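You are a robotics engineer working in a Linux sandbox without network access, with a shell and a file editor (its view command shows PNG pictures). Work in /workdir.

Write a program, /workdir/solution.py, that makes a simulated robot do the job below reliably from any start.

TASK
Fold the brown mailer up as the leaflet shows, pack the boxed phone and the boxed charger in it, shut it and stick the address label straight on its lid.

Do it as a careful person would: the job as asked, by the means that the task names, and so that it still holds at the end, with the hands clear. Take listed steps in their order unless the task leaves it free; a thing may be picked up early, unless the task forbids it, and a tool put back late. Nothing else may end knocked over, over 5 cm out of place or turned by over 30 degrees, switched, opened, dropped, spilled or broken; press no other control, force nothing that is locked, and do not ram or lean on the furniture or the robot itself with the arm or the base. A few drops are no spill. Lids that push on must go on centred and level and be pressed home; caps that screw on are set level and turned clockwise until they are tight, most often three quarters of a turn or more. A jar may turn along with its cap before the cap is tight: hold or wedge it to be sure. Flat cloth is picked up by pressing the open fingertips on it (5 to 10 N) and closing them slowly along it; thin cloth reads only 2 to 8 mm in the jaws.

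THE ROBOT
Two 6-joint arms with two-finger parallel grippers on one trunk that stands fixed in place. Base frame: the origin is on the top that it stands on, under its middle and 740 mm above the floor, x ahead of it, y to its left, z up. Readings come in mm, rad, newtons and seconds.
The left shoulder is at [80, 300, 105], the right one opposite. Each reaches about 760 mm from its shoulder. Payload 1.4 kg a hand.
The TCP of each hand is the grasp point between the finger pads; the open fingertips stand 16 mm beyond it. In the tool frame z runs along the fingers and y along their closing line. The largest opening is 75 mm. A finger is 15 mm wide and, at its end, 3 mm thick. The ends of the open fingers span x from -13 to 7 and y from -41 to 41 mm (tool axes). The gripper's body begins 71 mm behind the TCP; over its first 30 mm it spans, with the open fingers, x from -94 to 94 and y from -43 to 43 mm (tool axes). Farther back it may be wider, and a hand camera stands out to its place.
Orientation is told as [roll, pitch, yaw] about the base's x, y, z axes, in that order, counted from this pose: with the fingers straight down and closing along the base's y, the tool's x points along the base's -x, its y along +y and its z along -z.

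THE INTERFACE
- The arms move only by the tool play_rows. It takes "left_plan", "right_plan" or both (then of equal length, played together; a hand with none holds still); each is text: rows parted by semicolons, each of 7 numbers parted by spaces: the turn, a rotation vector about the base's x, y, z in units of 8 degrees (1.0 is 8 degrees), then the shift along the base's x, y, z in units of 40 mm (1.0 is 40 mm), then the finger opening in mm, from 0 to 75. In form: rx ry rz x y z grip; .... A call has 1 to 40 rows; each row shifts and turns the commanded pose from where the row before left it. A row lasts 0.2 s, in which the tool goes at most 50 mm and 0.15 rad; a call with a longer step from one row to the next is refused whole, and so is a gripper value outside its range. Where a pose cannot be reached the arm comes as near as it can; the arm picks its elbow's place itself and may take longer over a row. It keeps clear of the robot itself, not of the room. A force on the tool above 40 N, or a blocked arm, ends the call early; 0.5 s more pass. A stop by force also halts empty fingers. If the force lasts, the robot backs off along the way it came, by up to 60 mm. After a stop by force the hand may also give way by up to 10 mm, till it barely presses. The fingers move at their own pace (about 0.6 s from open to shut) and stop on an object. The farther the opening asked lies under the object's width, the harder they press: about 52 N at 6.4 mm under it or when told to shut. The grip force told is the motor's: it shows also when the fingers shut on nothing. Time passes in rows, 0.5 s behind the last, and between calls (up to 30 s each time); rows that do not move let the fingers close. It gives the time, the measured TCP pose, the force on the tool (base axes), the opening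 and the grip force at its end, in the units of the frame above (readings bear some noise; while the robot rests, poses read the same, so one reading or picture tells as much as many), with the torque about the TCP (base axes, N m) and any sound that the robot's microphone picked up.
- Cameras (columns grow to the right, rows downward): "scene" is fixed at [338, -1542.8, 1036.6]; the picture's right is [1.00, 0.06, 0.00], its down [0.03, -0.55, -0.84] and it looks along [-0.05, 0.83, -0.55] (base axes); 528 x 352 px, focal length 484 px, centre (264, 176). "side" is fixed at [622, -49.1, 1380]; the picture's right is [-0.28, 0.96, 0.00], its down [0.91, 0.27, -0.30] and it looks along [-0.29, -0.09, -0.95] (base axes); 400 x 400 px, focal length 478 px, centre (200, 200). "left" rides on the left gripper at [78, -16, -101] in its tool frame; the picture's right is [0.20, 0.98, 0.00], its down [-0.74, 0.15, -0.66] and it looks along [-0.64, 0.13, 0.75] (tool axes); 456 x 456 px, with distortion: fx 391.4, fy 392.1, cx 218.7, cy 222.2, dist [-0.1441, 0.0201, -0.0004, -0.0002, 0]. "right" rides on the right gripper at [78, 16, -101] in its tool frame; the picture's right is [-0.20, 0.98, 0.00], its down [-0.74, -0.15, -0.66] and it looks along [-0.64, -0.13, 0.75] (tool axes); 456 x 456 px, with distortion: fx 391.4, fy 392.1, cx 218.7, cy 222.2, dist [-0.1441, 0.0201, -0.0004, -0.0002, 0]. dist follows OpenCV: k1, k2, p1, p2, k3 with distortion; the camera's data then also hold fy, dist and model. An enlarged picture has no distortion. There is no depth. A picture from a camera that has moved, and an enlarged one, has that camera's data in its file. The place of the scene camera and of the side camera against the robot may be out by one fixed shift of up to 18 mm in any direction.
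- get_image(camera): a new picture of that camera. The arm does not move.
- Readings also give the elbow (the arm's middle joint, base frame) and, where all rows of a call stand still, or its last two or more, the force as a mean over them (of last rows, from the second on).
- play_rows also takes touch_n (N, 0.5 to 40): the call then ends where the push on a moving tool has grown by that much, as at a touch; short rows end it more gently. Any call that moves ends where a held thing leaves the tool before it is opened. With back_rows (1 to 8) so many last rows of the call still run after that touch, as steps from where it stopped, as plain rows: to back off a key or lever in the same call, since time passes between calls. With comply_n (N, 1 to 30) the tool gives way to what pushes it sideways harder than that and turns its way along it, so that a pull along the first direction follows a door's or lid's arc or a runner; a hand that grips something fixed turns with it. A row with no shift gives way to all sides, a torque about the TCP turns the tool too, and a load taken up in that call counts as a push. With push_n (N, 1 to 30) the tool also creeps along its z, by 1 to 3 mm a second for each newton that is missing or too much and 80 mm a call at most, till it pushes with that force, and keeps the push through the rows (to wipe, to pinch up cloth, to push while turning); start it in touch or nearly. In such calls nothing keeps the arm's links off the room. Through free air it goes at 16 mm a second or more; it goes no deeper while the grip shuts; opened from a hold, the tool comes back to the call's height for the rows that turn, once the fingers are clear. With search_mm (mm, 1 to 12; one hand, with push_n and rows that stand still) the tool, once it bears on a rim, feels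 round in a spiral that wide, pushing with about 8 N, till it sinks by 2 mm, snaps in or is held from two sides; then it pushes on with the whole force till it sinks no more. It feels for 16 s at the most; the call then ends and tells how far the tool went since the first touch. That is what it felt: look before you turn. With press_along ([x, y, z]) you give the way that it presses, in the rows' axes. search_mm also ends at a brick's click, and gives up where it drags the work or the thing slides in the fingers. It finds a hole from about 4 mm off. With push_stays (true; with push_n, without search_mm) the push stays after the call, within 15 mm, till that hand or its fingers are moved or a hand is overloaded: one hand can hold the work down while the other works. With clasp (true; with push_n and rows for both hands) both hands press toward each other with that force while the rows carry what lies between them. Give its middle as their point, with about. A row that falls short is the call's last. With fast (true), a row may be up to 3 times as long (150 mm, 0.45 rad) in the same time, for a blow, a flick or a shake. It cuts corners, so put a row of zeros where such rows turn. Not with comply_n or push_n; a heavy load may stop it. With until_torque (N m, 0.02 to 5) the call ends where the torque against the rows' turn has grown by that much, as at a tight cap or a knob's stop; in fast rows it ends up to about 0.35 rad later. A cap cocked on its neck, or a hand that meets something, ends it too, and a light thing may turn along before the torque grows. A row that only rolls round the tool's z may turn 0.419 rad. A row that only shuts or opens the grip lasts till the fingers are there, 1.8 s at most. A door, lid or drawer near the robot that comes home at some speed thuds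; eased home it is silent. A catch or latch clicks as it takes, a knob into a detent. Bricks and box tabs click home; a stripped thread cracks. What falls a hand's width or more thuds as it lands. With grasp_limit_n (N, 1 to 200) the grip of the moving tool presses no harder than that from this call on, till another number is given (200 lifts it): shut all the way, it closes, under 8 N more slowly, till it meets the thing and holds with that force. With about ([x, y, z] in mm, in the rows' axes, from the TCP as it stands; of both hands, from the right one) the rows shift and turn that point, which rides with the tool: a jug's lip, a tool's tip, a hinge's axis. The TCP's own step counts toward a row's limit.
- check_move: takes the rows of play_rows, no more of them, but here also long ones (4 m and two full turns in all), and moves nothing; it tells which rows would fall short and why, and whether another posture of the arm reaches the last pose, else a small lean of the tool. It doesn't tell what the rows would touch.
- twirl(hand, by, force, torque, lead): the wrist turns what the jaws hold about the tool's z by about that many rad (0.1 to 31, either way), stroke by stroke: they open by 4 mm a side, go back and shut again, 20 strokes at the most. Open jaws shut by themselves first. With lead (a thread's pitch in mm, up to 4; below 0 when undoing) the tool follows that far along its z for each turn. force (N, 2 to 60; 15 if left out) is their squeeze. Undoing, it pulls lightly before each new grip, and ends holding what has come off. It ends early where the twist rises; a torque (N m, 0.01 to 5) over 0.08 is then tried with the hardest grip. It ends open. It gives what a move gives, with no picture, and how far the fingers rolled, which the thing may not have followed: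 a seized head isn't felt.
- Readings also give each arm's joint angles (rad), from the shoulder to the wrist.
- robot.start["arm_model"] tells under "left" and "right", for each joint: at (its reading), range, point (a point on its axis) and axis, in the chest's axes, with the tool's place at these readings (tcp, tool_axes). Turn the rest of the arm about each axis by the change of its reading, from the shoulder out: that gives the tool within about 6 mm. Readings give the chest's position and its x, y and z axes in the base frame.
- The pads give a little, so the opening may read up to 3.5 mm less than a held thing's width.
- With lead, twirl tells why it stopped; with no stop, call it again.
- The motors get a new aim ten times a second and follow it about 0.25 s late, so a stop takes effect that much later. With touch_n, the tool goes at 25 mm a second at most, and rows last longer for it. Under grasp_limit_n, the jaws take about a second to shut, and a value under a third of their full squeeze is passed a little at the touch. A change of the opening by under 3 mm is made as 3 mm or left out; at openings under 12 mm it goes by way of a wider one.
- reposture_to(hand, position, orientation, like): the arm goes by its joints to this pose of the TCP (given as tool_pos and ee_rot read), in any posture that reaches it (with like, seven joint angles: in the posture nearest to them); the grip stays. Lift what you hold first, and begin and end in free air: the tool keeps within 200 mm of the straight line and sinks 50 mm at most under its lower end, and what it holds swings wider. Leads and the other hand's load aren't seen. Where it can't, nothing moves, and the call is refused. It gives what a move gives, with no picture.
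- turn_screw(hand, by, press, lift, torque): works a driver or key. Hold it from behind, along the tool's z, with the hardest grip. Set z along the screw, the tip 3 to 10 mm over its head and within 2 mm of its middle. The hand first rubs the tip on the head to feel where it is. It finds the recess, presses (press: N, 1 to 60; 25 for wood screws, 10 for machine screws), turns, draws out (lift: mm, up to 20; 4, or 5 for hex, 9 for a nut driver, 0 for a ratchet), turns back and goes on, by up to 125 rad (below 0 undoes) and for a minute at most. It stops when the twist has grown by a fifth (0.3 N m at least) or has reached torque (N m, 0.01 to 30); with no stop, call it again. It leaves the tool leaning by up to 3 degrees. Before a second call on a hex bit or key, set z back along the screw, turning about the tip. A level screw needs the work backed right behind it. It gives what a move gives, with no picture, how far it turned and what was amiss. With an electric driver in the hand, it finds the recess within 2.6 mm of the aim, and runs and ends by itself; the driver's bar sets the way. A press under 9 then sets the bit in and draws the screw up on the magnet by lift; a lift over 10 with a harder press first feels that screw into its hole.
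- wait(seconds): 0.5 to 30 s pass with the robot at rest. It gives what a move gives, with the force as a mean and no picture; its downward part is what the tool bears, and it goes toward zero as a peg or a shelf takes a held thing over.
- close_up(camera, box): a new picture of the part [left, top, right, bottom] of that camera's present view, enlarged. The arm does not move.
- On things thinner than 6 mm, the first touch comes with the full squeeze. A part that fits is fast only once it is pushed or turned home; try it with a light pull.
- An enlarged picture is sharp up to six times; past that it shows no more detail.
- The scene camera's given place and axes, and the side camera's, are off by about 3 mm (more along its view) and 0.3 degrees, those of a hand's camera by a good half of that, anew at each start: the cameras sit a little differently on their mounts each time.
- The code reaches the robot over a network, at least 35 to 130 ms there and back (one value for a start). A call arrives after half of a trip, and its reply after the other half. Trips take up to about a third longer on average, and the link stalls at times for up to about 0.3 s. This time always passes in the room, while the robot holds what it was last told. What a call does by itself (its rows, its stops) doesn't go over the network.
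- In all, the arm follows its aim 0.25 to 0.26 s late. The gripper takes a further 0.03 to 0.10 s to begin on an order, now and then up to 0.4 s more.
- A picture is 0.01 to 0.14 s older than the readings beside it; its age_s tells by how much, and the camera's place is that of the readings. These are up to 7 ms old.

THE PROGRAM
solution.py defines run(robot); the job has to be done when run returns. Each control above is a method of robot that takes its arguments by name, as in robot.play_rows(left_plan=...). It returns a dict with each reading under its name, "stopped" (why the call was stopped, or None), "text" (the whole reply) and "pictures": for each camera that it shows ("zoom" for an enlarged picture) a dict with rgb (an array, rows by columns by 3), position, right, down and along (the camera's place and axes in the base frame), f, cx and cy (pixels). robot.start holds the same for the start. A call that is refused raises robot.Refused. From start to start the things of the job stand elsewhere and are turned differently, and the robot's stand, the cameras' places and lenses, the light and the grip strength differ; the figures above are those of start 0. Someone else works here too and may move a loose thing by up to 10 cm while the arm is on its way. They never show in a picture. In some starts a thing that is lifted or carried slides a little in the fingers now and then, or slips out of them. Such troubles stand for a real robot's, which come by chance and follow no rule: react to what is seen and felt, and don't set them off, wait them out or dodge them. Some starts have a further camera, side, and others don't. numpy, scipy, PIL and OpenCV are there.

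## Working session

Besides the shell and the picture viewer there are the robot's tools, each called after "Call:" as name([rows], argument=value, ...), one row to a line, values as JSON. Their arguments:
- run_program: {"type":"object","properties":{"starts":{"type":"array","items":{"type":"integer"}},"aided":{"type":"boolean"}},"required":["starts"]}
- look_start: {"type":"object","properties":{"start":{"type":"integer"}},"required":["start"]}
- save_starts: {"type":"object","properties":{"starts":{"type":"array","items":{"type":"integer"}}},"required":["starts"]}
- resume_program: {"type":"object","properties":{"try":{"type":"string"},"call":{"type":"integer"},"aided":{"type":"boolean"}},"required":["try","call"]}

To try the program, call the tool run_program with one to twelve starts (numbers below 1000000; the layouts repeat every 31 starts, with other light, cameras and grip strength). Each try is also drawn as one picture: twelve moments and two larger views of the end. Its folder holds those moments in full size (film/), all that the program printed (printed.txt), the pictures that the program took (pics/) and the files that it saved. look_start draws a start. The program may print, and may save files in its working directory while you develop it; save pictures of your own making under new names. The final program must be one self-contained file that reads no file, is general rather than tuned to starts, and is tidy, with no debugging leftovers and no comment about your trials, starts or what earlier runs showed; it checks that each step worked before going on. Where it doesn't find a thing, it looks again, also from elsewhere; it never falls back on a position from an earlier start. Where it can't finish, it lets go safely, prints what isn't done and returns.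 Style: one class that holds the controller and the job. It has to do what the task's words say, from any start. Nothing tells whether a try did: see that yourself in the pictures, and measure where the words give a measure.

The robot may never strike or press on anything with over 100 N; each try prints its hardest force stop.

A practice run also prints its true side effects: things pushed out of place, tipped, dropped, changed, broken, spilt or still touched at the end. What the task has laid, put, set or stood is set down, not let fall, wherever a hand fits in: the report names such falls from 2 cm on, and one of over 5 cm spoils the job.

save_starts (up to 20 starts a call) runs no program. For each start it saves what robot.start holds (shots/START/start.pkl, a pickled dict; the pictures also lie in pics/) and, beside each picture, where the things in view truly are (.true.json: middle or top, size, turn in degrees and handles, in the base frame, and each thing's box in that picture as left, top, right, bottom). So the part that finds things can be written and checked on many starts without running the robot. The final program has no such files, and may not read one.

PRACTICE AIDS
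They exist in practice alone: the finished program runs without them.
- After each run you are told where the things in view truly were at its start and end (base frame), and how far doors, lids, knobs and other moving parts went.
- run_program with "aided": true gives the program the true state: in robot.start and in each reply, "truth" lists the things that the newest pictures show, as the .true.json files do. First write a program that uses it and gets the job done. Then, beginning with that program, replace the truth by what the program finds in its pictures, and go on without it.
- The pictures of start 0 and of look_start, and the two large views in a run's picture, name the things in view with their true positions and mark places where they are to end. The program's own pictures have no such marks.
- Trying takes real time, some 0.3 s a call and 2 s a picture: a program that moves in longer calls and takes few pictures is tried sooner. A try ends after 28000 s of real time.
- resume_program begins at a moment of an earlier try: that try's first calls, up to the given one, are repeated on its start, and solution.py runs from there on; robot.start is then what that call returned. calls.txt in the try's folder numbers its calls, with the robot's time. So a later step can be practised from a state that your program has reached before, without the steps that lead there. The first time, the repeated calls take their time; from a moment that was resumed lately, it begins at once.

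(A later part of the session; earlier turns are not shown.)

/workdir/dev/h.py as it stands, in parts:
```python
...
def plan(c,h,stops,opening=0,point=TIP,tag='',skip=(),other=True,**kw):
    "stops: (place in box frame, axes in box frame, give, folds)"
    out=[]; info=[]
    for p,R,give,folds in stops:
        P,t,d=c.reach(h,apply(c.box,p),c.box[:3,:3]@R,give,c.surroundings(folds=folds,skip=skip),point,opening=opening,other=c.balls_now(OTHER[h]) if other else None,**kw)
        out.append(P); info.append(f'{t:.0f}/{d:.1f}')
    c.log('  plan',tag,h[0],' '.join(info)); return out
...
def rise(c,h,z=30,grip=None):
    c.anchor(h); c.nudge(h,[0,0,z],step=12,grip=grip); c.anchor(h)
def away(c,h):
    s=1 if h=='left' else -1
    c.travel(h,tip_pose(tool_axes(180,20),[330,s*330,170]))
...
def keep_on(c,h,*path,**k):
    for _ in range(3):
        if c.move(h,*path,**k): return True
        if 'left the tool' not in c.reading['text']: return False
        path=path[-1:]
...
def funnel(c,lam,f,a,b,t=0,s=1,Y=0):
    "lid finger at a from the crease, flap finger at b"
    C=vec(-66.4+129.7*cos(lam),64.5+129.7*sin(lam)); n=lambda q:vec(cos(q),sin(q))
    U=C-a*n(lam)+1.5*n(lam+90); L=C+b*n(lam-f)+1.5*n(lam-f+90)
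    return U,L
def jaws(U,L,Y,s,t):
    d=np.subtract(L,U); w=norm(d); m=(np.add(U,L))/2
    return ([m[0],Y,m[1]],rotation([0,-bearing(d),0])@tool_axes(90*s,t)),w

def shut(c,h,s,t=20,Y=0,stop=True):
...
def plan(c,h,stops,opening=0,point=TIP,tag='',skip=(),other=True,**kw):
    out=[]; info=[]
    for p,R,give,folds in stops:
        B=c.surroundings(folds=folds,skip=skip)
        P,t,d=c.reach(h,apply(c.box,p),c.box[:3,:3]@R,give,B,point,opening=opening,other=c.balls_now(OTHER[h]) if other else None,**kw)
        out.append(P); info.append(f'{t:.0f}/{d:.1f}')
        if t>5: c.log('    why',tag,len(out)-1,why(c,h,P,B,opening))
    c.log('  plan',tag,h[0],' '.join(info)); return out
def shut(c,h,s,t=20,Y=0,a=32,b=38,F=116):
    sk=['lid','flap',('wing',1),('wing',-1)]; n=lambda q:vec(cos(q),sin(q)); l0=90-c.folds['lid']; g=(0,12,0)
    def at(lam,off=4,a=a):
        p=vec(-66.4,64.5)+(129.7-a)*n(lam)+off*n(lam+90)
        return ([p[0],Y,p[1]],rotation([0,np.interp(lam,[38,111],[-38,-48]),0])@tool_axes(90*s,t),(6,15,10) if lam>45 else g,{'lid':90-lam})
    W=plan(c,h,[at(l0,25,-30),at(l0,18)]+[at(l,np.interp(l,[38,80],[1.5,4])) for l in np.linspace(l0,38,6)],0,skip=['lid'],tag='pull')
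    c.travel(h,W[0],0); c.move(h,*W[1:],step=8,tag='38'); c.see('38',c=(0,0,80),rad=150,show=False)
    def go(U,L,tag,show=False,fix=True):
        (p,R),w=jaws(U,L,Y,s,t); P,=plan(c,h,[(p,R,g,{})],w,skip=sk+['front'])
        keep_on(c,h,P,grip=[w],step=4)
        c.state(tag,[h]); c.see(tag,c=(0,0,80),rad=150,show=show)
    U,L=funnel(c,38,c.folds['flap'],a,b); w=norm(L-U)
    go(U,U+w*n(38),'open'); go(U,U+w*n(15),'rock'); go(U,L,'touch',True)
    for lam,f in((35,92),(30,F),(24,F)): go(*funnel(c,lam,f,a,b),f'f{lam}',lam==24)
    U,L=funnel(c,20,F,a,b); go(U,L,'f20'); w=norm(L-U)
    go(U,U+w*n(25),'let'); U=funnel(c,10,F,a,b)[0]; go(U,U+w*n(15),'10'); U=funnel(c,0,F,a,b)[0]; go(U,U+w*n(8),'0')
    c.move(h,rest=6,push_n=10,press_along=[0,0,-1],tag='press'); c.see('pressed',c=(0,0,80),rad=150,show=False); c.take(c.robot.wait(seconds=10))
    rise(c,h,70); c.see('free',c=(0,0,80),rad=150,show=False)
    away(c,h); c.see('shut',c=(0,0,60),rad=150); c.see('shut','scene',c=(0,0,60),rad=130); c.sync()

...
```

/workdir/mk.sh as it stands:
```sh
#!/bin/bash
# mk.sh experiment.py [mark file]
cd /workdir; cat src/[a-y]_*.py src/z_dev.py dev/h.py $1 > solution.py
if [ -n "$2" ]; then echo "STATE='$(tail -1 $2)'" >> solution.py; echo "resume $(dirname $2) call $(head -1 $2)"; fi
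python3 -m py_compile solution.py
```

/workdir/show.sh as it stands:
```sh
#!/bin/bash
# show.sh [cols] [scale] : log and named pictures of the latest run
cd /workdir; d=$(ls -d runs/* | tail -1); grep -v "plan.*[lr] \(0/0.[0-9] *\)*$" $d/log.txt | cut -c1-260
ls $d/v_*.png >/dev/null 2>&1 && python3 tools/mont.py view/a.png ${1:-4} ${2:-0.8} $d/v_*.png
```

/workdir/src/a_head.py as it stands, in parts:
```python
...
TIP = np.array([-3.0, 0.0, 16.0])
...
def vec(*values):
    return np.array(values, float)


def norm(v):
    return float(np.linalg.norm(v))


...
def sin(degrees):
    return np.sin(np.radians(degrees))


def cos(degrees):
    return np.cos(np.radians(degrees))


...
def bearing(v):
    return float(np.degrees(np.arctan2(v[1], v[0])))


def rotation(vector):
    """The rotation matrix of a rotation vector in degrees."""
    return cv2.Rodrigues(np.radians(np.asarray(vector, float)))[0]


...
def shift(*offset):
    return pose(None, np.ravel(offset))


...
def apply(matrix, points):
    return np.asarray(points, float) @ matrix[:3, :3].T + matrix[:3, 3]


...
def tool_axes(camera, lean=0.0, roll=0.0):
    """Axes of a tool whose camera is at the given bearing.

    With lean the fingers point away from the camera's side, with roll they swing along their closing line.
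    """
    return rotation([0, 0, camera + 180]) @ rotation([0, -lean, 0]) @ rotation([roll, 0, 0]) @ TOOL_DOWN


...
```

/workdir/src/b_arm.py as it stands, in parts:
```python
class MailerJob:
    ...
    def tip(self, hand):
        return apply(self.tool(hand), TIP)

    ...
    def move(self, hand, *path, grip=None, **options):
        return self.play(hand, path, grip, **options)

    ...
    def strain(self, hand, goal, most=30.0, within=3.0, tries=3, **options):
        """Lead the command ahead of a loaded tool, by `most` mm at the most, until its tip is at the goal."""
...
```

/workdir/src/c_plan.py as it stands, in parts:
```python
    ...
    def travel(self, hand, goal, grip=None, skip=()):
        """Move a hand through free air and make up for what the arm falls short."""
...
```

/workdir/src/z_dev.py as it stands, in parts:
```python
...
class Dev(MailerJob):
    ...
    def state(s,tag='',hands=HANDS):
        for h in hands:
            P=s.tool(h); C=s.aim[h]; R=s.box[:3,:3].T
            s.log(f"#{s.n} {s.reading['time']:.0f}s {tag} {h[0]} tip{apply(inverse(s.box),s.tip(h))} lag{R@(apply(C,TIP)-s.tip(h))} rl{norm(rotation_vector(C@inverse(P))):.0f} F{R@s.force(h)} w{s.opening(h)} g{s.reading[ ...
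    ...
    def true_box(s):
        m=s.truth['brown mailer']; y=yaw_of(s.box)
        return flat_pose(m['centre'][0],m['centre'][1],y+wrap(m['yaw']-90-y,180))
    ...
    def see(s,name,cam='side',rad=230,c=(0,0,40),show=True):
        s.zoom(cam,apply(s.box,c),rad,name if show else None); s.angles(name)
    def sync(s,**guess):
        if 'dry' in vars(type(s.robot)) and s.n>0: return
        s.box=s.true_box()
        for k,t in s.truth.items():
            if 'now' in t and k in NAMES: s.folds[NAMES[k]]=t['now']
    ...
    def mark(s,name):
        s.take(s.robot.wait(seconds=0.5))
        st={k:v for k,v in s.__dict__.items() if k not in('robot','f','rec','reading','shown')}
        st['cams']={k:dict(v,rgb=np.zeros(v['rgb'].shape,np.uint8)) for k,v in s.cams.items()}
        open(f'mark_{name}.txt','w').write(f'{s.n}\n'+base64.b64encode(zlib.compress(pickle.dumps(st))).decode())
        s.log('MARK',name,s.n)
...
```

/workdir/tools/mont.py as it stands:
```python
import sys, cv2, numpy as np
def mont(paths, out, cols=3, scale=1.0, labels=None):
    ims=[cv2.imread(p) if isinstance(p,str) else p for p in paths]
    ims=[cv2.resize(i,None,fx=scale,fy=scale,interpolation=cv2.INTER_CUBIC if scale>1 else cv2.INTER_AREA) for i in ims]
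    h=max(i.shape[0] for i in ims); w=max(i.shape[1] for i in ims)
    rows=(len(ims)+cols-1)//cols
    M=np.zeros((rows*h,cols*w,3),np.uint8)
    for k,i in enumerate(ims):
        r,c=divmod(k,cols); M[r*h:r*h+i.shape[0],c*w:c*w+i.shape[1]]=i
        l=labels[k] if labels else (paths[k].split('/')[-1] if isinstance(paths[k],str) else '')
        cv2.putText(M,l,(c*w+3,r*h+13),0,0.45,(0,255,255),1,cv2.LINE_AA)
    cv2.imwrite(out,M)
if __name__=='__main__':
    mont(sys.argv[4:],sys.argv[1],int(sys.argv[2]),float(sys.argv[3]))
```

Call:
resume_program(try="runs/048_start13", call=418, aided=true)

```text
start 13: the program ran to its end; ended at 798 s after 36 calls; force stops 0; side effects: none; picture: runs/052_start13/film.png
truly, at the start (base frame, mm): brown mailer middle [262.0, 17.0, 2.0], turned 92.0 degrees; boxed phone middle [286.0, -343.0, 9.0], turned -174.0 degrees; brown mailer inside top [258.0, 16.0, 3.0], turned 92.0 degrees; boxed charger middle [173.0, -410.0, 10.0], turned 87.0 degrees; address label middle [367.0, 341.0, 75.0], turned 83.0 degrees; label feeder middle [330.0, 346.0, 38.0], turned 83.0 degrees; brown mailer right front ear middle [354.0, 155.0, 2.0], turned to -0.0 degrees (shut 90.0, open 0.0); brown mailer right inner wall middle [254.0, 226.0, 2.0], turned to 0.0 degrees (shut 90.0, open 0.0); brown mailer left inner wall middle [270.0, -193.0, 2.0], turned to 0.0 degrees (shut 90.0, open 0.0); brown mailer right wall top middle [255.0, 191.0, 2.0], turned to 0.0 degrees (shut 90.0, open 0.0); brown mailer left front ear middle [364.0, -115.0, 2.0], turned to -0.0 degrees (shut 90.0, open 0.0); brown mailer left wall top middle [268.0, -158.0, 2.0], turned to 0.0 degrees (shut 90.0, open 0.0); brown mailer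 right outer wall middle [257.0, 156.0, 2.0], turned to 0.0 degrees (shut 90.0, open 0.0); brown mailer left outer wall middle [267.0, -123.0, 2.0], turned to 0.0 degrees (shut 90.0, open 0.0); brown mailer front wall middle [360.0, 20.0, 2.0], turned to 0.0 degrees (shut 90.0, open 0.0); brown mailer right back ear middle [160.0, 148.0, 2.0], turned to 0.0 degrees (shut 90.0, open 0.0)
truly, at the end (base frame, mm): brown mailer middle [260.0, -19.0, 2.0], turned -133.0 degrees; boxed phone middle [244.0, -17.0, 12.0], turned -134.0 degrees; brown mailer inside top [263.0, -22.0, 3.0], turned -133.0 degrees; boxed charger middle [240.0, -20.0, 31.0], turned -134.0 degrees; address label middle [367.0, 341.0, 75.0], turned 83.0 degrees; label feeder middle [330.0, 346.0, 38.0], turned 83.0 degrees; brown mailer right lid wing middle [193.0, -90.0, 90.0], turned to 88.0 degrees (shut 90.0, open 0.0); brown mailer left lid wing middle [324.0, 49.0, 90.0], turned to 98.1 degrees (shut 90.0, open 0.0); brown mailer right wall top middle [188.0, -96.0, 65.0], turned to 80.5 degrees (shut 90.0, open 0.0); brown mailer left wall top middle [332.0, 57.0, 65.0], turned to 81.7 degrees (shut 90.0, open 0.0); brown mailer back wall middle [308.0, -64.0, 33.0], turned to 91.2 degrees (shut 90.0, open 0.0); brown mailer left outer wall middle [334.0, 60.0, 33.0], turned to 89.6 degrees (shut 90.0, open 0.0); brown mailer right outer wall middle [186.0, -99.0, 33.0], turned to 89.6 degrees (shut 90.0, open 0.0); brown mailer right inner wall middle [191.0, -94.0, 35.0], turned to 98.7 degrees (shut 90.0, open 0.0); brown mailer left inner wall middle [329.0, 55.0, 34.0], turned to 97.6 degrees (shut 90.0, open 0.0); brown mailer lid middle [272.0, -30.0, 107.0], turned to 48.3 degrees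 (shut 90.0, open 0.0)
truly, parts that move: brown mailer right front ear turns from 90 (shut) to 0 (open) degrees: -0 at the start, -0 to -0 on the way, -0 at the end; brown mailer right inner wall turns from 90 (shut) to 0 (open) degrees: 0 at the start, 0 to 98.8 on the way, 98.7 at the end; brown mailer left inner wall turns from 90 (shut) to 0 (open) degrees: 0 at the start, 0 to 97.6 on the way, 97.6 at the end; brown mailer right wall top turns from 90 (shut) to 0 (open) degrees: 0 at the start, 0 to 80.5 on the way, 80.5 at the end; brown mailer left front ear turns from 90 (shut) to 0 (open) degrees: -0 at the start, -0 to -0 on the way, -0 at the end; brown mailer left wall top turns from 90 (shut) to 0 (open) degrees: 0 at the start, 0 to 81.7 on the way, 81.7 at the end; brown mailer right outer wall turns from 90 (shut) to 0 (open) degrees: 0 at the start, 0 to 89.6 on the way, 89.6 at the end; brown mailer left outer wall turns from 90 (shut) to 0 (open) degrees: 0 at the start, 0 to 89.6 on the way, 89.6 at the end
```

```bash
cd /workdir && cat > sh.sh <<'EOF'
#!/bin/bash
./show.sh $1 $2 | sed 's/be-=[0-9]*?* fe-=[0-9]*?* //; s/be+=[0-9]*?* fe+=[0-9]*?* //; s/[ior][+-]=[0-9]*?* //g' | grep -v "^  plan  [lr] 0/0.[0-9]$"
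EOF
chmod +x sh.sh; ./sh.sh 4 0.8
```

```text
  T#419 s [249.  -9.   2.] 137 0 back=90 front=90? w-=98 lid=-21 w+=87 flap=70
#421 748s down r tip[28.1  0.  84.2] lag[ 1.4 -0.  -1.3] rl1 F[-1.7 -1.1  3.1] w0.0 g43.0
  T#422 down [249.  -9.   2.] 137 0 back=91 front=90 w-=98 lid=79 w+=89 flap=70
  T#425 rest [249.  -9.   2.] 137 0 back=91 front=90 w-=98 lid=39 w+=87 flap=70
MARK creased 426
#428 762s on r tip[ 36.7   0.7 143.5] lag[-0.9 -0.7  1.4] rl0 F[-0.3  0.9  1.8] w72.4 g0.1
  T#429 on [249.  -9.   2.] 137 0 back=91 front=90 w-=98 lid=45 w+=88 flap=70
#430 764s touch r tip[ 42.5  -0.5 122.3] lag[-2.   0.5  0.2] rl0 F[-1.   3.3 -1.4] w57.4 g0.0
  T#431 touch [248.  -9.   2.] 137 0 back=91 front=90 w-=98 lid=55 w+=88 flap=70
#432 766s f35 r tip[ 43.   -1.6 114.4] lag[-6.2  1.6  1.2] rl1 F[-1.2  0.5 -0.5] w48.6 g0.2
  T#433 f35 [250. -10.   2.] 137 0 back=91 front=90 w-=98 lid=59 w+=88 flap=80
#434 768s f32 r tip[ 37.4  -2.4 106.4] lag[-5.1  2.4  1.2] rl1 F[0. 1. 1.] w38.8 g0.3
  T#435 f32 [258. -18.   2.] 137 0 back=91? front=90 w-=98 lid=64 w+=88 flap=87
#436 770s f24 r tip[40.9 -1.8 91.5] lag[-3.6  1.8  1.9] rl1 F[-0.   0.6  0.1] w38.8 g0.1
  T#437 f24 [259. -19.   2.] 137 0 back=91? front=90 w-=98 lid=71 w+=89 flap=87
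#438 772s f19 r tip[41.7 -1.9 82.5] lag[-2.3  1.9  1.8] rl1 F[-2.2  2.8  0.3] w38.8 g0.7
  T#439 f19 [260. -20.   2.] 137 0 back=91? front=90 w-=98 lid=75 w+=89 flap=86
#440 774s let r tip[43.9 -0.5 89.4] lag[1.4 0.5 0.1] rl1 F[ 0.9 -2.2  0.8] w38.8 g0.1
  T#441 let [260. -20.   2.] 137 0 back=91? front=90 w-=98 lid=76 w+=89 flap=71
#442 777s 10 r tip[47.3  0.1 85.5] lag[ 1.3 -0.1  0.8] rl1 F[ 0.8 -2.6  1.4] w38.8 g0.7
  T#443 10 [260. -20.   2.] 137 0 back=91 front=90 w-=98 lid=82 w+=89 flap=71
#444 779s 0 r tip[48.6  0.5 74.9] lag[ 1.8 -0.5 -5.5] rl1 F[-1.7  1.7 15.4] w38.6 g0.2
  T#445 0 [260. -20.   2.] 137 0 back=91 front=91 w-=98 lid=87 w+=89 flap=50
#446 781s press r tip[49.2  0.5 75.5] lag[ 1.2 -0.5 -6.1] rl1 F[-1.1  3.7  8.9] w38.8 g0.0
  T#447 pressed [260. -20.   2.] 137 0 back=91 front=91 w-=98 lid=87 w+=89 flap=49
  T#450 free [260. -19.   2.] 137 0 back=91? front=91 w-=98 lid=56 w+=88 flap=58
  T#452 shut [260. -19.   2.] 137 0 back=91 front=91? w-=98 lid=48 w+=88 flap=58?
  T#453 shut [260. -19.   2.] 137 0 back=91 front=91? w-=98 lid=48 w+=88 flap=58?
MARK shut 454
```

View /workdir/view/a.png

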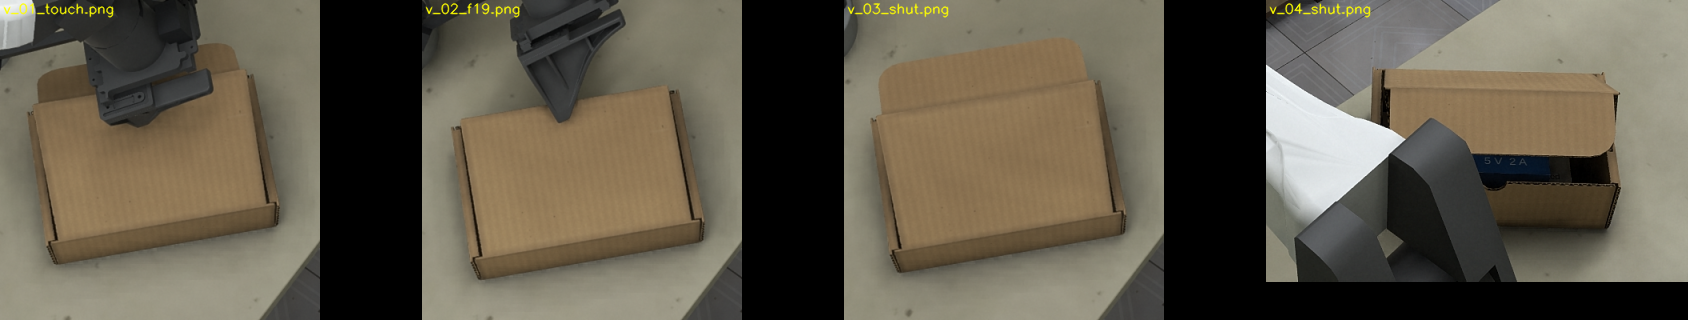

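```bash
cd /workdir && cat > dev/x8.py <<'EOF'
def exp(c):
    c.see('s',show=False); c.sync()
    away(c,'right')
    R=rotation([0,-35,0])@tool_axes(-90,30); Y=-70
    W=plan(c,'left',[([-100,Y,60],R,(12,20,20),{}),([-71,Y,38],R,(12,20,20),{})],skip=['back'],tag='stop')
    c.travel('left',W[0],0); c.move('left',W[1],step=5,tag='stop'); c.see('stop',c=(0,0,80),rad=170); c.sync()
    shut(c,'right',1,Y=-25,F=120); c.mark('shut')
EOF
sed -i "s/    away(c,h); c.see('shut',c=(0,0,60),rad=150); c.see('shut','scene',c=(0,0,60),rad=130); c.sync()/    away(c,h); c.see('shut',c=(0,0,60),rad=150); c.see('shut','scene',c=(0,0,60),rad=130); c.sync()/" dev/h.py
./mk.sh dev/x8.py runs/052_start13/mark_creased.txt
```

```text
resume runs/052_start13 call 426
```

Call:
resume_program(try="runs/052_start13", call=426, aided=true)

```text
start 13: the program ran to its end; ended at 804 s after 35 calls; force stops 0; side effects: none; picture: runs/053_start13/film.png
truly, at the start (base frame, mm): brown mailer middle [262.0, 17.0, 2.0], turned 92.0 degrees; boxed phone middle [286.0, -343.0, 9.0], turned -174.0 degrees; brown mailer inside top [258.0, 16.0, 3.0], turned 92.0 degrees; boxed charger middle [173.0, -410.0, 10.0], turned 87.0 degrees; address label middle [367.0, 341.0, 75.0], turned 83.0 degrees; label feeder middle [330.0, 346.0, 38.0], turned 83.0 degrees; brown mailer right front ear middle [354.0, 155.0, 2.0], turned to -0.0 degrees (shut 90.0, open 0.0); brown mailer right inner wall middle [254.0, 226.0, 2.0], turned to 0.0 degrees (shut 90.0, open 0.0); brown mailer left inner wall middle [270.0, -193.0, 2.0], turned to 0.0 degrees (shut 90.0, open 0.0); brown mailer right wall top middle [255.0, 191.0, 2.0], turned to 0.0 degrees (shut 90.0, open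 0.0); brown mailer left front ear middle [364.0, -115.0, 2.0], turned to -0.0 degrees (shut 90.0, open 0.0); brown mailer left wall top middle [268.0, -158.0, 2.0], turned to 0.0 degrees (shut 90.0, open 0.0); brown mailer right outer wall middle [257.0, 156.0, 2.0], turned to 0.0 degrees (shut 90.0, open 0.0); brown mailer left outer wall middle [267.0, -123.0, 2.0], turned to 0.0 degrees (shut 90.0, open 0.0); brown mailer front wall middle [360.0, 20.0, 2.0], turned to 0.0 degrees (shut 90.0, open 0.0); brown mailer right back ear middle [160.0, 148.0, 2.0], turned to 0.0 degrees (shut 90.0, open 0.0)
truly, at the end (base frame, mm): brown mailer middle [249.0, -9.0, 2.0], turned -133.0 degrees; boxed phone middle [234.0, -8.0, 12.0], turned -133.0 degrees; brown mailer inside top [251.0, -12.0, 3.0], turned -133.0 degrees; boxed charger middle [230.0, -11.0, 31.0], turned -133.0 degrees; address label middle [367.0, 341.0, 75.0], turned 83.0 degrees; brown mailer back wall middle [297.0, -54.0, 33.0], turned to 91.2 degrees (shut 90.0, open 0.0); brown mailer left inner wall middle [318.0, 65.0, 34.0], turned to 97.6 degrees (shut 90.0, open 0.0); brown mailer left wall top middle [320.0, 68.0, 65.0], turned to 81.7 degrees (shut 90.0, open 0.0); brown mailer lid middle [266.0, -25.0, 114.0], turned to 38.7 degrees (shut 90.0, open 0.0); brown mailer front wall middle [200.0, 36.0, 33.0], turned to 89.6 degrees (shut 90.0, open 0.0); brown mailer tuck flap middle [216.0, 21.0, 154.0], turned to 70.1 degrees (shut 90.0, open 0.0); brown mailer right inner wall middle [180.0, -83.0, 35.0], turned to 98.8 degrees (shut 90.0, open 0.0); brown mailer right lid wing middle [185.0, -84.0, 100.0], turned to 87.3 degrees (shut 90.0, open 0.0); brown mailer right wall top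 middle [177.0, -86.0, 65.0], turned to 80.5 degrees (shut 90.0, open 0.0); brown mailer right outer wall middle [175.0, -88.0, 33.0], turned to 89.6 degrees (shut 90.0, open 0.0); label feeder middle [330.0, 346.0, 38.0], turned 83.0 degrees
truly, parts that move: brown mailer right front ear turns from 90 (shut) to 0 (open) degrees: -0 at the start, -0 to -0 on the way, -0 at the end; brown mailer right inner wall turns from 90 (shut) to 0 (open) degrees: 0 at the start, 0 to 98.8 on the way, 98.8 at the end; brown mailer left inner wall turns from 90 (shut) to 0 (open) degrees: 0 at the start, 0 to 97.6 on the way, 97.6 at the end; brown mailer right wall top turns from 90 (shut) to 0 (open) degrees: 0 at the start, 0 to 80.5 on the way, 80.5 at the end; brown mailer left front ear turns from 90 (shut) to 0 (open) degrees: -0 at the start, -0 to -0 on the way, -0 at the end; brown mailer left wall top turns from 90 (shut) to 0 (open) degrees: 0 at the start, 0 to 81.7 on the way, 81.7 at the end; brown mailer right outer wall turns from 90 (shut) to 0 (open) degrees: 0 at the start, 0 to 89.6 on the way, 89.6 at the end; brown mailer left outer wall turns from 90 (shut) to 0 (open) degrees: 0 at the start, 0 to 89.6 on the way, 89.6 at the end
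```

```bash
cd /workdir && ./sh.sh 5 0.8
```

```text
  T#427 s [249.  -9.   2.] 137 0 back=91 front=90 w-=98 lid=39 w+=87 flap=70
    why stop 1 room 3 q[ 47.  45.  58.  85.  79. -89.] ball 5 at [-70.4 -79.5  71.3] gap -1 block at [-23.5   0.  114.1] apart 188
  plan stop l 0/7.1 15/5.4
   !! limit -0.0 left [ 37.  49.  52.  88.  55. -87.]
#432 772s stop l tip[-67.9 -69.3  35.7] lag[-3.1 -0.7  2.3] rl1 F[-6.9  0.3  0.7] w0.0 g42.5
  T#433 stop [249.  -9.   2.] 137 0 back=91 front=90 w-=98 lid=39 w+=87 flap=70
    why  0 room 7 q[47. 22. 67. 81. 68.  4.] ball 5 at [-40.  -16.4 182.6] gap 113 block at [-65.7   0.   32.9] apart -39
  plan  r 598/0.8
   >> right hand out of reach, approached as far as the arm can: row 8 (row 8: the arm would meet the other arm; short by 21.0 mm and 0.052 rad) | stopped in row 8 (left hand): the arm was blocked (arm near the other arm); the commanded
  plan  r 0/6.9
   >> right hand out of reach, approached as far as the arm can: row 7 (row 7: the arm would meet the other arm; short by 4.0 mm and 0.017 rad)
#435 777s on r tip[-156.8   38.7  188.7] lag[0. 0. 0.] rl0 F[-2.1 -2.5  2.8] w72.4 g0.0
  T#436 on [249.  -9.   2.] 137 0 back=91 front=90 w-=98 lid=39 w+=87 flap=70
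  plan  r 0/5.1
   >> right hand out of reach, approached as far as the arm can: row 1 (row 1: the arm would meet the other arm; short by 3.0 mm and 0.0 rad)
#437 778s touch r tip[-156.6   38.8  188.5] lag[0. 0. 0.] rl0 F[-1.6 -1.5  2.5] w72.4 g0.0
  T#438 touch [249.  -9.   2.] 137 0 back=91 front=90 w-=98 lid=39 w+=87 flap=70
  plan  r 0/4.5
   >> right hand out of reach, approached as far as the arm can: row 1 (row 1: the arm would meet the other arm; short by 3.0 mm and 0.017 rad)
#439 779s f35 r tip[-156.8   38.7  187.7] lag[0. 0. 0.] rl0 F[-2.3 -3.   1.4] w63.4 g0.1
  T#440 f35 [249.  -9.   2.] 137 0 back=91 front=90 w-=98 lid=39 w+=87 flap=70
  plan  r 0/3.5
   >> right hand out of reach, approached as far as the arm can: row 5 (row 5: the arm would meet the other arm; short by 4.0 mm and 0.017 rad)
#441 780s f32 r tip[-150.    36.4  185.8] lag[0. 0. 0.] rl0 F[-1.5 -2.1  2.7] w55.4 g0.0
  T#442 f32 [249.  -9.   2.] 137 0 back=91 front=90 w-=98 lid=39 w+=87 flap=70
    why  0 room 36 q[ 83.  13. 109.  36. 142.   9.] ball 45 at [ 99.7 124.8 300.8] gap 1 block at [188.2 163.2 450. ] apart 25
  plan  r 10/3.1
   >> right hand out of reach, approached as far as the arm can: row 1 (row 1: the arm would meet the other arm; short by 3.0 mm and 0.017 rad)
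#443 782s f24 r tip[-150.2   35.9  186.8] lag[0. 0. 0.] rl0 F[ 1.2  1.5 -2.8] w45.4 g0.2
  T#444 f24 [249.  -9.   2.] 137 0 back=91 front=90 w-=98 lid=39 w+=87 flap=70
    why  0 room 33 q[ 84.  20. 102.  46. 145.  15.] ball 44 at [ 94.2 139.4 305.9] gap -5 block at [188.2 163.2 450. ] apart 13
  plan  r 75/1.9
   >> right hand out of reach, approached as far as the arm can: row 6 (row 6: the arm would meet the other arm; short by 4.0 mm and 0.017 rad)
#445 784s f19 r tip[-146.8   34.8  184.1] lag[0. 0. 0.] rl0 F[-1.2 -1.1  1.6] w40.4 g0.0
  T#446 f19 [249.  -9.   2.] 137 0 back=91 front=90 w-=98 lid=39 w+=87 flap=70
    why  0 room 6 q[ 68.  35.  65.  82. 106.  21.] ball 42 at [ 19.6 136.6 326.4] gap 62 block at [188.2 163.2 450. ] apart -39
  plan  r 593/1.6
   >> right hand out of reach, approached as far as the arm can: row 4 (row 4: the arm would meet the other arm; short by 3.0 mm and 0.0 rad)
#447 785s let r tip[-144.6   34.   183.2] lag[0. 0. 0.] rl0 F[-1.  -0.7 -0.1] w40.4 g0.1
  T#448 let [249.  -9.   2.] 137 0 back=91 front=90 w-=98 lid=39 w+=87 flap=70
    why  0 room 2 q[57. 39. 59. 86. 79.  9.] ball 13 at [ 13.4 -70.8 128.6] gap 61 block at [   0.  -105.3   65. ] apart -37
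  plan  r 562/4.5
   >> right hand out of reach, approached as far as the arm can: row 1 (row 1: the arm would meet the other arm; short by 4.0 mm and 0.017 rad)
#449 786s 10 r tip[-144.9   34.2  183. ] lag[0. 0. 0.] rl0 F[-0.1  0.1  0.3] w37.4 g0.0
  T#450 10 [249.  -9.   2.] 137 0 back=91 front=90 w-=98 lid=39 w+=87 flap=70
    why  0 room 24 q[58. 25. 83. 64. 82. 12.] ball 13 at [ 13.7 -59.9 120. ] gap 60 block at [   0.  -105.3   65. ] apart -31
  plan  r 471/1.3
   >> right hand out of reach, approached as far as the arm can: row 3 (row 3: the arm would meet the other arm; short by 3.0 mm and 0.0 rad)
#451 787s 0 r tip[-143.4   33.7  183.1] lag[0. 0. 0.] rl0 F[-0.   1.1 -0.4] w37.4 g0.1
  T#452 0 [249.  -9.   2.] 137 0 back=91 front=90 w-=98 lid=39 w+=87 flap=70
#453 789s press r tip[-142.9   34.4  158.7] lag[-0.5 -0.7 24.4] rl0 F[-1.6 -2.5  2. ] w37.4 g0.1
  T#454 pressed [249.  -9.   2.] 137 0 back=91 front=90 w-=98 lid=39 w+=87 flap=70
   >> right hand out of reach, approached as far as the arm can: row 3 (row 3: the arm would meet the other arm; short by 10.0 mm and 0.0 rad)
  T#457 free [249.  -9.   2.] 137 0 back=91 front=90 w-=98 lid=39 w+=87 flap=70
  T#459 shut [249.  -9.   2.] 137 0 back=91 front=90 w-=98 lid=39 w+=87 flap=70
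  T#460 shut [249.  -9.   2.] 137 0 back=91 front=90 w-=98 lid=39 w+=87 flap=70
MARK shut 461
```

View /workdir/view/a.png

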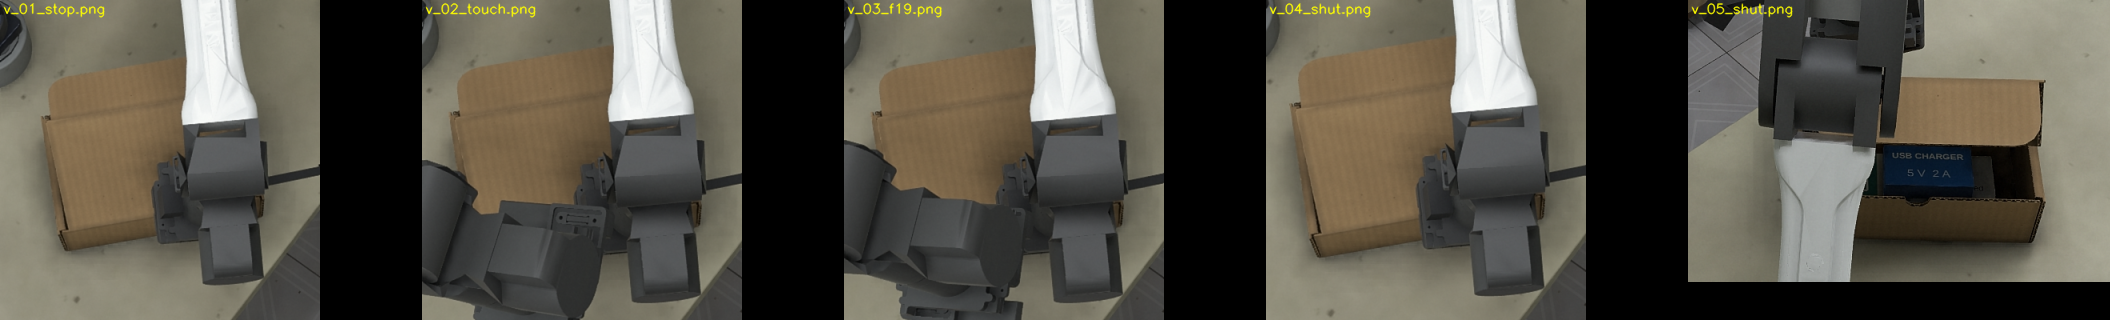

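```bash
cd /workdir && cat > dev/x8.py <<'EOF'
def exp(c):
    c.see('s',show=False); c.sync()
    R=rotation([0,-35,0])@tool_axes(90,20); Y=0
    W=plan(c,'right',[([-100,Y,60],R,(12,20,20),{}),([-70,Y,36],R,(12,20,20),{})],skip=['back'],tag='stop')
    c.travel('right',W[0],0); c.move('right',W[1],step=5,tag='stop'); c.see('stop',c=(0,0,80),rad=170); c.sync()
    shut(c,'left',-1,t=0,Y=0,F=120); c.mark('shut')
EOF
./mk.sh dev/x8.py runs/052_start13/mark_creased.txt
```

```text
resume runs/052_start13 call 426
```

Call:
resume_program(try="runs/052_start13", call=426, aided=true)

```text
start 13: the program ran to its end; ended at 819 s after 33 calls; force stops 0; side effects: post box back is still touched; picture: runs/054_start13/film.png
truly, at the start (base frame, mm): brown mailer middle [262.0, 17.0, 2.0], turned 92.0 degrees; boxed phone middle [286.0, -343.0, 9.0], turned -174.0 degrees; brown mailer inside top [258.0, 16.0, 3.0], turned 92.0 degrees; boxed charger middle [173.0, -410.0, 10.0], turned 87.0 degrees; address label middle [367.0, 341.0, 75.0], turned 83.0 degrees; label feeder middle [330.0, 346.0, 38.0], turned 83.0 degrees; brown mailer right front ear middle [354.0, 155.0, 2.0], turned to -0.0 degrees (shut 90.0, open 0.0); brown mailer right inner wall middle [254.0, 226.0, 2.0], turned to 0.0 degrees (shut 90.0, open 0.0); brown mailer left inner wall middle [270.0, -193.0, 2.0], turned to 0.0 degrees (shut 90.0, open 0.0); brown mailer right wall top middle [255.0, 191.0, 2.0], turned to 0.0 degrees (shut 90.0, open 0.0); brown mailer left front ear middle [364.0, -115.0, 2.0], turned to -0.0 degrees (shut 90.0, open 0.0); brown mailer left wall top middle [268.0, -158.0, 2.0], turned to 0.0 degrees (shut 90.0, open 0.0); brown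 mailer right outer wall middle [257.0, 156.0, 2.0], turned to 0.0 degrees (shut 90.0, open 0.0); brown mailer left outer wall middle [267.0, -123.0, 2.0], turned to 0.0 degrees (shut 90.0, open 0.0); brown mailer front wall middle [360.0, 20.0, 2.0], turned to 0.0 degrees (shut 90.0, open 0.0); brown mailer right back ear middle [160.0, 148.0, 2.0], turned to 0.0 degrees (shut 90.0, open 0.0)
truly, at the end (base frame, mm): brown mailer middle [253.0, -11.0, 2.0], turned -133.0 degrees; boxed phone middle [238.0, -10.0, 12.0], turned -133.0 degrees; brown mailer inside top [256.0, -14.0, 3.0], turned -133.0 degrees; boxed charger middle [234.0, -13.0, 31.0], turned -133.0 degrees; address label middle [367.0, 341.0, 75.0], turned 83.0 degrees; brown mailer back wall middle [302.0, -56.0, 33.0], turned to 91.2 degrees (shut 90.0, open 0.0); brown mailer lid middle [265.0, -22.0, 107.0], turned to 48.4 degrees (shut 90.0, open 0.0); brown mailer right inner wall middle [184.0, -85.0, 35.0], turned to 98.7 degrees (shut 90.0, open 0.0); brown mailer right wall top middle [182.0, -88.0, 65.0], turned to 80.6 degrees (shut 90.0, open 0.0); brown mailer right lid wing middle [186.0, -82.0, 90.0], turned to 88.0 degrees (shut 90.0, open 0.0); brown mailer right outer wall middle [179.0, -90.0, 33.0], turned to 89.6 degrees (shut 90.0, open 0.0); brown mailer left inner wall middle [322.0, 63.0, 34.0], turned to 97.5 degrees (shut 90.0, open 0.0); brown mailer left lid wing middle [317.0, 58.0, 90.0], turned to 98.0 degrees (shut 90.0, open 0.0); brown mailer left wall top middle [325.0, 66.0, 65.0], turned to 81.8 degrees (shut 90.0, open 0.0); brown mailer left outer wall middle [327.0, 68.0, 33.0], turned to 89.6 degrees (shut 90.0, open 0.0); brown mailer front wall middle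 [205.0, 34.0, 33.0], turned to 90.7 degrees (shut 90.0, open 0.0)
truly, parts that move: brown mailer right front ear turns from 90 (shut) to 0 (open) degrees: -0 at the start, -0 to -0 on the way, -0 at the end; brown mailer right inner wall turns from 90 (shut) to 0 (open) degrees: 0 at the start, 0 to 98.8 on the way, 98.7 at the end; brown mailer left inner wall turns from 90 (shut) to 0 (open) degrees: 0 at the start, 0 to 97.6 on the way, 97.5 at the end; brown mailer right wall top turns from 90 (shut) to 0 (open) degrees: 0 at the start, 0 to 80.6 on the way, 80.6 at the end; brown mailer left front ear turns from 90 (shut) to 0 (open) degrees: -0 at the start, -0 to -0 on the way, -0 at the end; brown mailer left wall top turns from 90 (shut) to 0 (open) degrees: 0 at the start, 0 to 81.8 on the way, 81.8 at the end; brown mailer right outer wall turns from 90 (shut) to 0 (open) degrees: 0 at the start, 0 to 89.7 on the way, 89.6 at the end; brown mailer left outer wall turns from 90 (shut) to 0 (open) degrees: 0 at the start, 0 to 89.6 on the way, 89.6 at the end
```

```bash
cd /workdir && ./sh.sh 5 0.8
```

```text
  T#427 s [249.  -9.   2.] 137 0 back=91 front=90 w-=98 lid=39 w+=87 flap=70
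#429 762s stop r tip[-68.7  -0.   35.7] lag[-1.3  0.   0.3] rl1 F[-1.7 -2.3  0.4] w0.0 g43.0
  T#430 stop [249.  -9.   2.] 137 0 back=91 front=90 w-=98 lid=39 w+=87 flap=70?
    why  0 room -25 q[ 39.  36.  57. 113.  38. -96.] ball 4 at [-34.2 -29.3 168.2] gap 100 block at [-65.7   0.   32.9] apart 48
  plan  l 865/20.2
   >> left hand out of reach, approached as far as the arm can: row 29 (row 29: joint 4 at its end (1 is at the shoulder); short by 22.0 mm and 0.105 rad)
   !! limit -25.4 left [ 39.  36.  57. 113.  38. -96.]
    why  0 room -9 q[ 44.  24.  74.  97.  48. -89.] ball 4 at [-10.9 -25.  155.7] gap 97 block at [-65.7   0.   32.9] apart 65
  plan  l 179/12.2
   >> left hand out of reach, approached as far as the arm can: row 6 (row 6: joint 4 at its end (1 is at the shoulder); short by 5.0 mm and 0.017 rad)
   !! limit -9.4 left [ 44.  24.  74.  97.  48. -89.]
#432 771s on l tip[-67.  -23.4 161.2] lag[0. 0. 0.] rl0 F[ 2.3  0.1 -2.2] w72.5 g0.8
  T#433 on [249.  -9.   2.] 137 0 back=91 front=90 w-=98 lid=39 w+=87 flap=70
#434 779s touch l tip[ 45.8  -0.8 119. ] lag[-5.3  0.8  3.4] rl2 F[-1.4 -0.5  0.7] w57.2 g0.0
  T#435 touch [247.  -7.   2.] 138 0 back=91 front=90 w-=98 lid=56 w+=88 flap=70
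#436 781s f35 l tip[ 49.   -0.9 111.3] lag[-12.2   0.9   4.3] rl3 F[-1.8  2.3  2.9] w49.9 g0.3
  T#437 f35 [248.  -8.   2.] 138 0 back=91 front=90 w-=98 lid=61 w+=88 flap=76
#438 783s f32 l tip[47.2 -2.6 98.4] lag[-16.2   2.6   9. ] rl4 F[0.  1.1 3.4] w37.4 g3.2
  T#439 f32 [251. -10.   2.] 137 0 back=91 front=90 w-=98 lid=68 w+=88 flap=94
#440 786s f24 l tip[50.  -3.4 84.8] lag[-14.    3.4   8.6] rl4 F[2.1 0.3 4.2] w36.1 g1.2
  T#441 f24 [253. -12.   2.] 137 0 back=91 front=91 w-=98 lid=74 w+=89 flap=91
#442 787s f19 l tip[49.9 -4.5 78.6] lag[-11.7   4.5   5.8] rl3 F[7.8 1.6 9.9] w36.2 g1.7
  T#443 f19 [256. -13.   2.] 137 0 back=91 front=91 w-=98 lid=77 w+=89 flap=88
#444 790s let l tip[49.3 -1.6 87.4] lag[-4.9  1.6  2.3] rl2 F[ 3.5 -1.3 -0.5] w35.9 g0.0
  T#445 let [256. -13.   2.] 137 0 back=91 front=91 w-=98 lid=76 w+=89 flap=71
#446 792s 10 l tip[53.  -1.  83.6] lag[-5.4  1.   2.5] rl3 F[ 4.4 -0.7  0.1] w35.9 g0.0
  T#447 10 [255. -13.   2.] 137 0 back=91 front=91 w-=98 lid=82 w+=89 flap=71
#448 794s 0 l tip[54.  -0.9 72.8] lag[-4.6  0.9 -3.6] rl3 F[-2.   2.3 16.8] w35.8 g0.1
  T#449 0 [255. -13.   2.] 137 0 back=91 front=91 w-=98 lid=87 w+=89 flap=48
#450 796s press l tip[54.1 -1.  73.3] lag[-4.7  1.  -4.1] rl2 F[ 0.2  1.2 10.1] w35.8 g0.2
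  T#451 pressed [255. -13.   2.] 137 0 back=91 front=91 w-=98 lid=87 w+=89 flap=47
   >> left hand out of reach, approached as far as the arm can: row 4 (row 4: joint 4 at its end (1 is at the shoulder); short by 11.0 mm and 0.0 rad)
   !! limit -8.3 left [ 66.  22.  71.  96.  87. -65.]
  T#454 free [254. -11.   2.] 137 0 back=91 front=91 w-=98 lid=71 w+=89 flap=58
  T#457 shut [253. -11.   2.] 137 0 back=91 front=91 w-=98 lid=48 w+=88 flap=58?
  T#458 shut [253. -11.   2.] 137 0 back=91 front=91 w-=98 lid=48 w+=88 flap=58?
MARK shut 459
```

View /workdir/view/a.png

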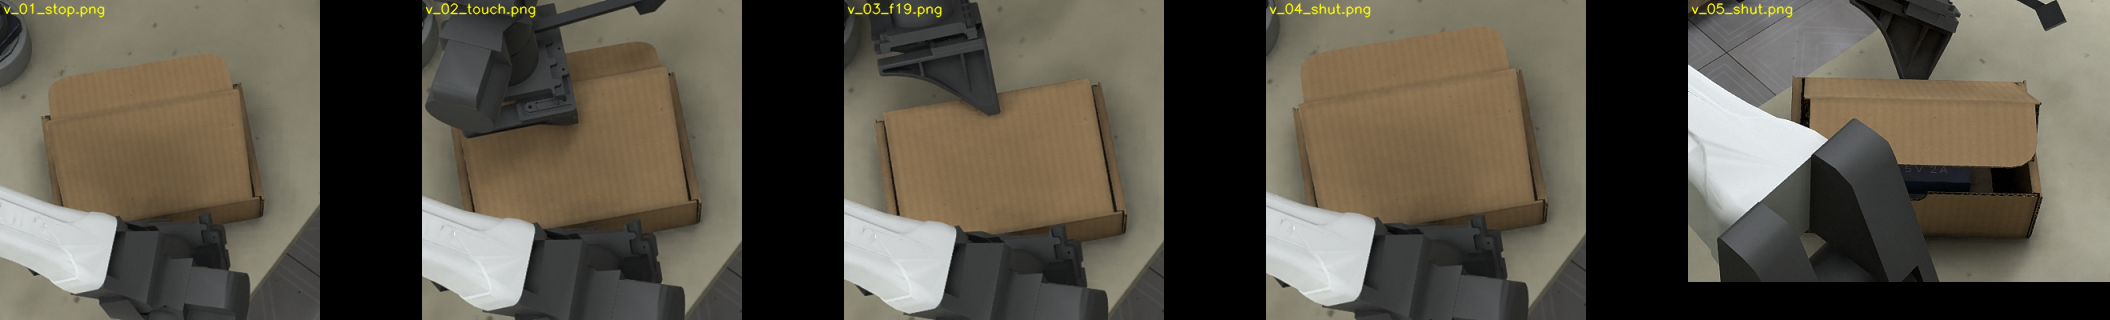

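```bash
cd /workdir && cat >> dev/h.py <<'EOF'
def shut(c,h,s,t=20,Y=0,a=32,b=36,F=116):
    sk=['lid','flap',('wing',1),('wing',-1)]; n=lambda q:vec(cos(q),sin(q)); l0=90-c.folds['lid']; g=(0,12,0); f0=c.folds['flap']
    def P(U,L):
        (p,R),w=jaws(U,L,Y,s,t); return plan(c,h,[(p,R,g,{})],w,skip=sk+['front'])[0],w
    def go(U,L,tag,show=False,step=3,keep=0.8):
        M,w=P(U,L); keep_on(c,h,shift(keep*(apply(c.aim[h],TIP)-c.tip(h)))@M,grip=[w],step=step); c.strain(h,M,most=25,within=2,tries=2)
        c.state(tag,[h]); c.see(tag,c=(0,0,80),rad=150,show=show); c.box=c.true_box()
    U,L=funnel(c,l0,f0,a,b); d=bearing(L-U)-12; U=U+25*n(l0+90)
    M,w=P(U,U+75*n(d)); c.travel(h,M,75)
    U,L=funnel(c,38,f0,a,b); go(U,L,'touch',True)
    for lam,f in((37,92),(34,F),(26,F),(19,F)): go(*funnel(c,lam,f,a,b),f'f{lam}',lam==19)
    U,L=funnel(c,17,F,a,b); w=norm(L-U)
    go(U,U+w*n(-15),'let',keep=0); U=funnel(c,10,F,a,b)[0]; go(U,U+w*n(5),'10'); U=funnel(c,1,F,a,b)[0]; go(U,U+w*n(5),'0')
    c.move(h,rest=6,push_n=8,press_along=[0,0,-1],tag='press'); c.see('pressed',c=(0,0,80),rad=150,show=False)
    rise(c,h,30); c.see('free',c=(0,0,80),rad=150,show=False)
    away(c,h); c.see('shut',c=(0,0,60),rad=150); c.see('shut','scene',c=(0,0,60),rad=130); c.sync()
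EOF
./mk.sh dev/x8.py runs/052_start13/mark_creased.txt
```

```text
resume runs/052_start13 call 426
```

Call:
resume_program(try="runs/052_start13", call=426, aided=true)

```text
start 13: the program ran to its end; ended at 807 s after 39 calls; force stops 0; side effects: post box back is still touched; picture: runs/055_start13/film.png
truly, at the start (base frame, mm): brown mailer middle [262.0, 17.0, 2.0], turned 92.0 degrees; boxed phone middle [286.0, -343.0, 9.0], turned -174.0 degrees; brown mailer inside top [258.0, 16.0, 3.0], turned 92.0 degrees; boxed charger middle [173.0, -410.0, 10.0], turned 87.0 degrees; address label middle [367.0, 341.0, 75.0], turned 83.0 degrees; label feeder middle [330.0, 346.0, 38.0], turned 83.0 degrees; brown mailer right front ear middle [354.0, 155.0, 2.0], turned to -0.0 degrees (shut 90.0, open 0.0); brown mailer right inner wall middle [254.0, 226.0, 2.0], turned to 0.0 degrees (shut 90.0, open 0.0); brown mailer left inner wall middle [270.0, -193.0, 2.0], turned to 0.0 degrees (shut 90.0, open 0.0); brown mailer right wall top middle [255.0, 191.0, 2.0], turned to 0.0 degrees (shut 90.0, open 0.0); brown mailer left front ear middle [364.0, -115.0, 2.0], turned to -0.0 degrees (shut 90.0, open 0.0); brown mailer left wall top middle [268.0, -158.0, 2.0], turned to 0.0 degrees (shut 90.0, open 0.0); brown mailer right outer wall middle [257.0, 156.0, 2.0], turned to 0.0 degrees (shut 90.0, open 0.0); brown mailer left outer wall middle [267.0, -123.0, 2.0], turned to 0.0 degrees (shut 90.0, open 0.0); brown mailer front wall middle [360.0, 20.0, 2.0], turned to 0.0 degrees (shut 90.0, open 0.0); brown mailer right back ear middle [160.0, 148.0, 2.0], turned to 0.0 degrees (shut 90.0, open 0.0)
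truly, at the end (base frame, mm): address label middle [367.0, 341.0, 75.0], turned 83.0 degrees; brown mailer back wall middle [301.0, -58.0, 33.0], turned to 91.0 degrees (shut 90.0, open 0.0); brown mailer lid middle [254.0, -12.0, 62.0], turned to 91.0 degrees (shut 90.0, open 0.0); brown mailer right lid wing middle [186.0, -82.0, 39.0], turned to 89.1 degrees (shut 90.0, open 0.0); brown mailer right inner wall middle [183.0, -85.0, 35.0], turned to 98.7 degrees (shut 90.0, open 0.0); brown mailer right wall top middle [180.0, -87.0, 65.0], turned to 80.6 degrees (shut 90.0, open 0.0); brown mailer right outer wall middle [178.0, -90.0, 33.0], turned to 89.6 degrees (shut 90.0, open 0.0); brown mailer left lid wing middle [319.0, 56.0, 39.0], turned to 98.1 degrees (shut 90.0, open 0.0); brown mailer left inner wall middle [324.0, 61.0, 34.0], turned to 97.5 degrees (shut 90.0, open 0.0); brown mailer left wall top middle [327.0, 64.0, 65.0], turned to 81.8 degrees (shut 90.0, open 0.0); brown mailer left outer wall middle [329.0, 66.0, 33.0], turned to 89.6 degrees (shut 90.0, open 0.0); brown mailer tuck flap middle [208.0, 33.0, 32.0], turned to 88.6 degrees (shut 90.0, open 0.0); brown mailer front wall middle [206.0, 35.0, 33.0], turned to 89.4 degrees (shut 90.0, open 0.0); label feeder middle [330.0, 346.0, 38.0], turned 83.0 degrees; blue cloth middle [-56.0, 359.0, 20.0], its own corners [[-74.0, 471.0, 1.0], [-44.0, 367.0, 1.0], [-3.0, 294.0, 7.0], [-119.0, 379.0, 2.0]], 21% lying open
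truly, parts that move: brown mailer right front ear turns from 90 (shut) to 0 (open) degrees: -0 at the start, -0 to -0 on the way, -0 at the end; brown mailer right inner wall turns from 90 (shut) to 0 (open) degrees: 0 at the start, 0 to 98.8 on the way, 98.7 at the end; brown mailer left inner wall turns from 90 (shut) to 0 (open) degrees: 0 at the start, 0 to 97.6 on the way, 97.5 at the end; brown mailer right wall top turns from 90 (shut) to 0 (open) degrees: 0 at the start, 0 to 80.6 on the way, 80.6 at the end; brown mailer left front ear turns from 90 (shut) to 0 (open) degrees: -0 at the start, -0 to -0 on the way, -0 at the end; brown mailer left wall top turns from 90 (shut) to 0 (open) degrees: 0 at the start, 0 to 81.8 on the way, 81.8 at the end; brown mailer right outer wall turns from 90 (shut) to 0 (open) degrees: 0 at the start, 0 to 89.6 on the way, 89.6 at the end; brown mailer left outer wall turns from 90 (shut) to 0 (open) degrees: 0 at the start, 0 to 89.6 on the way, 89.6 at the end
```

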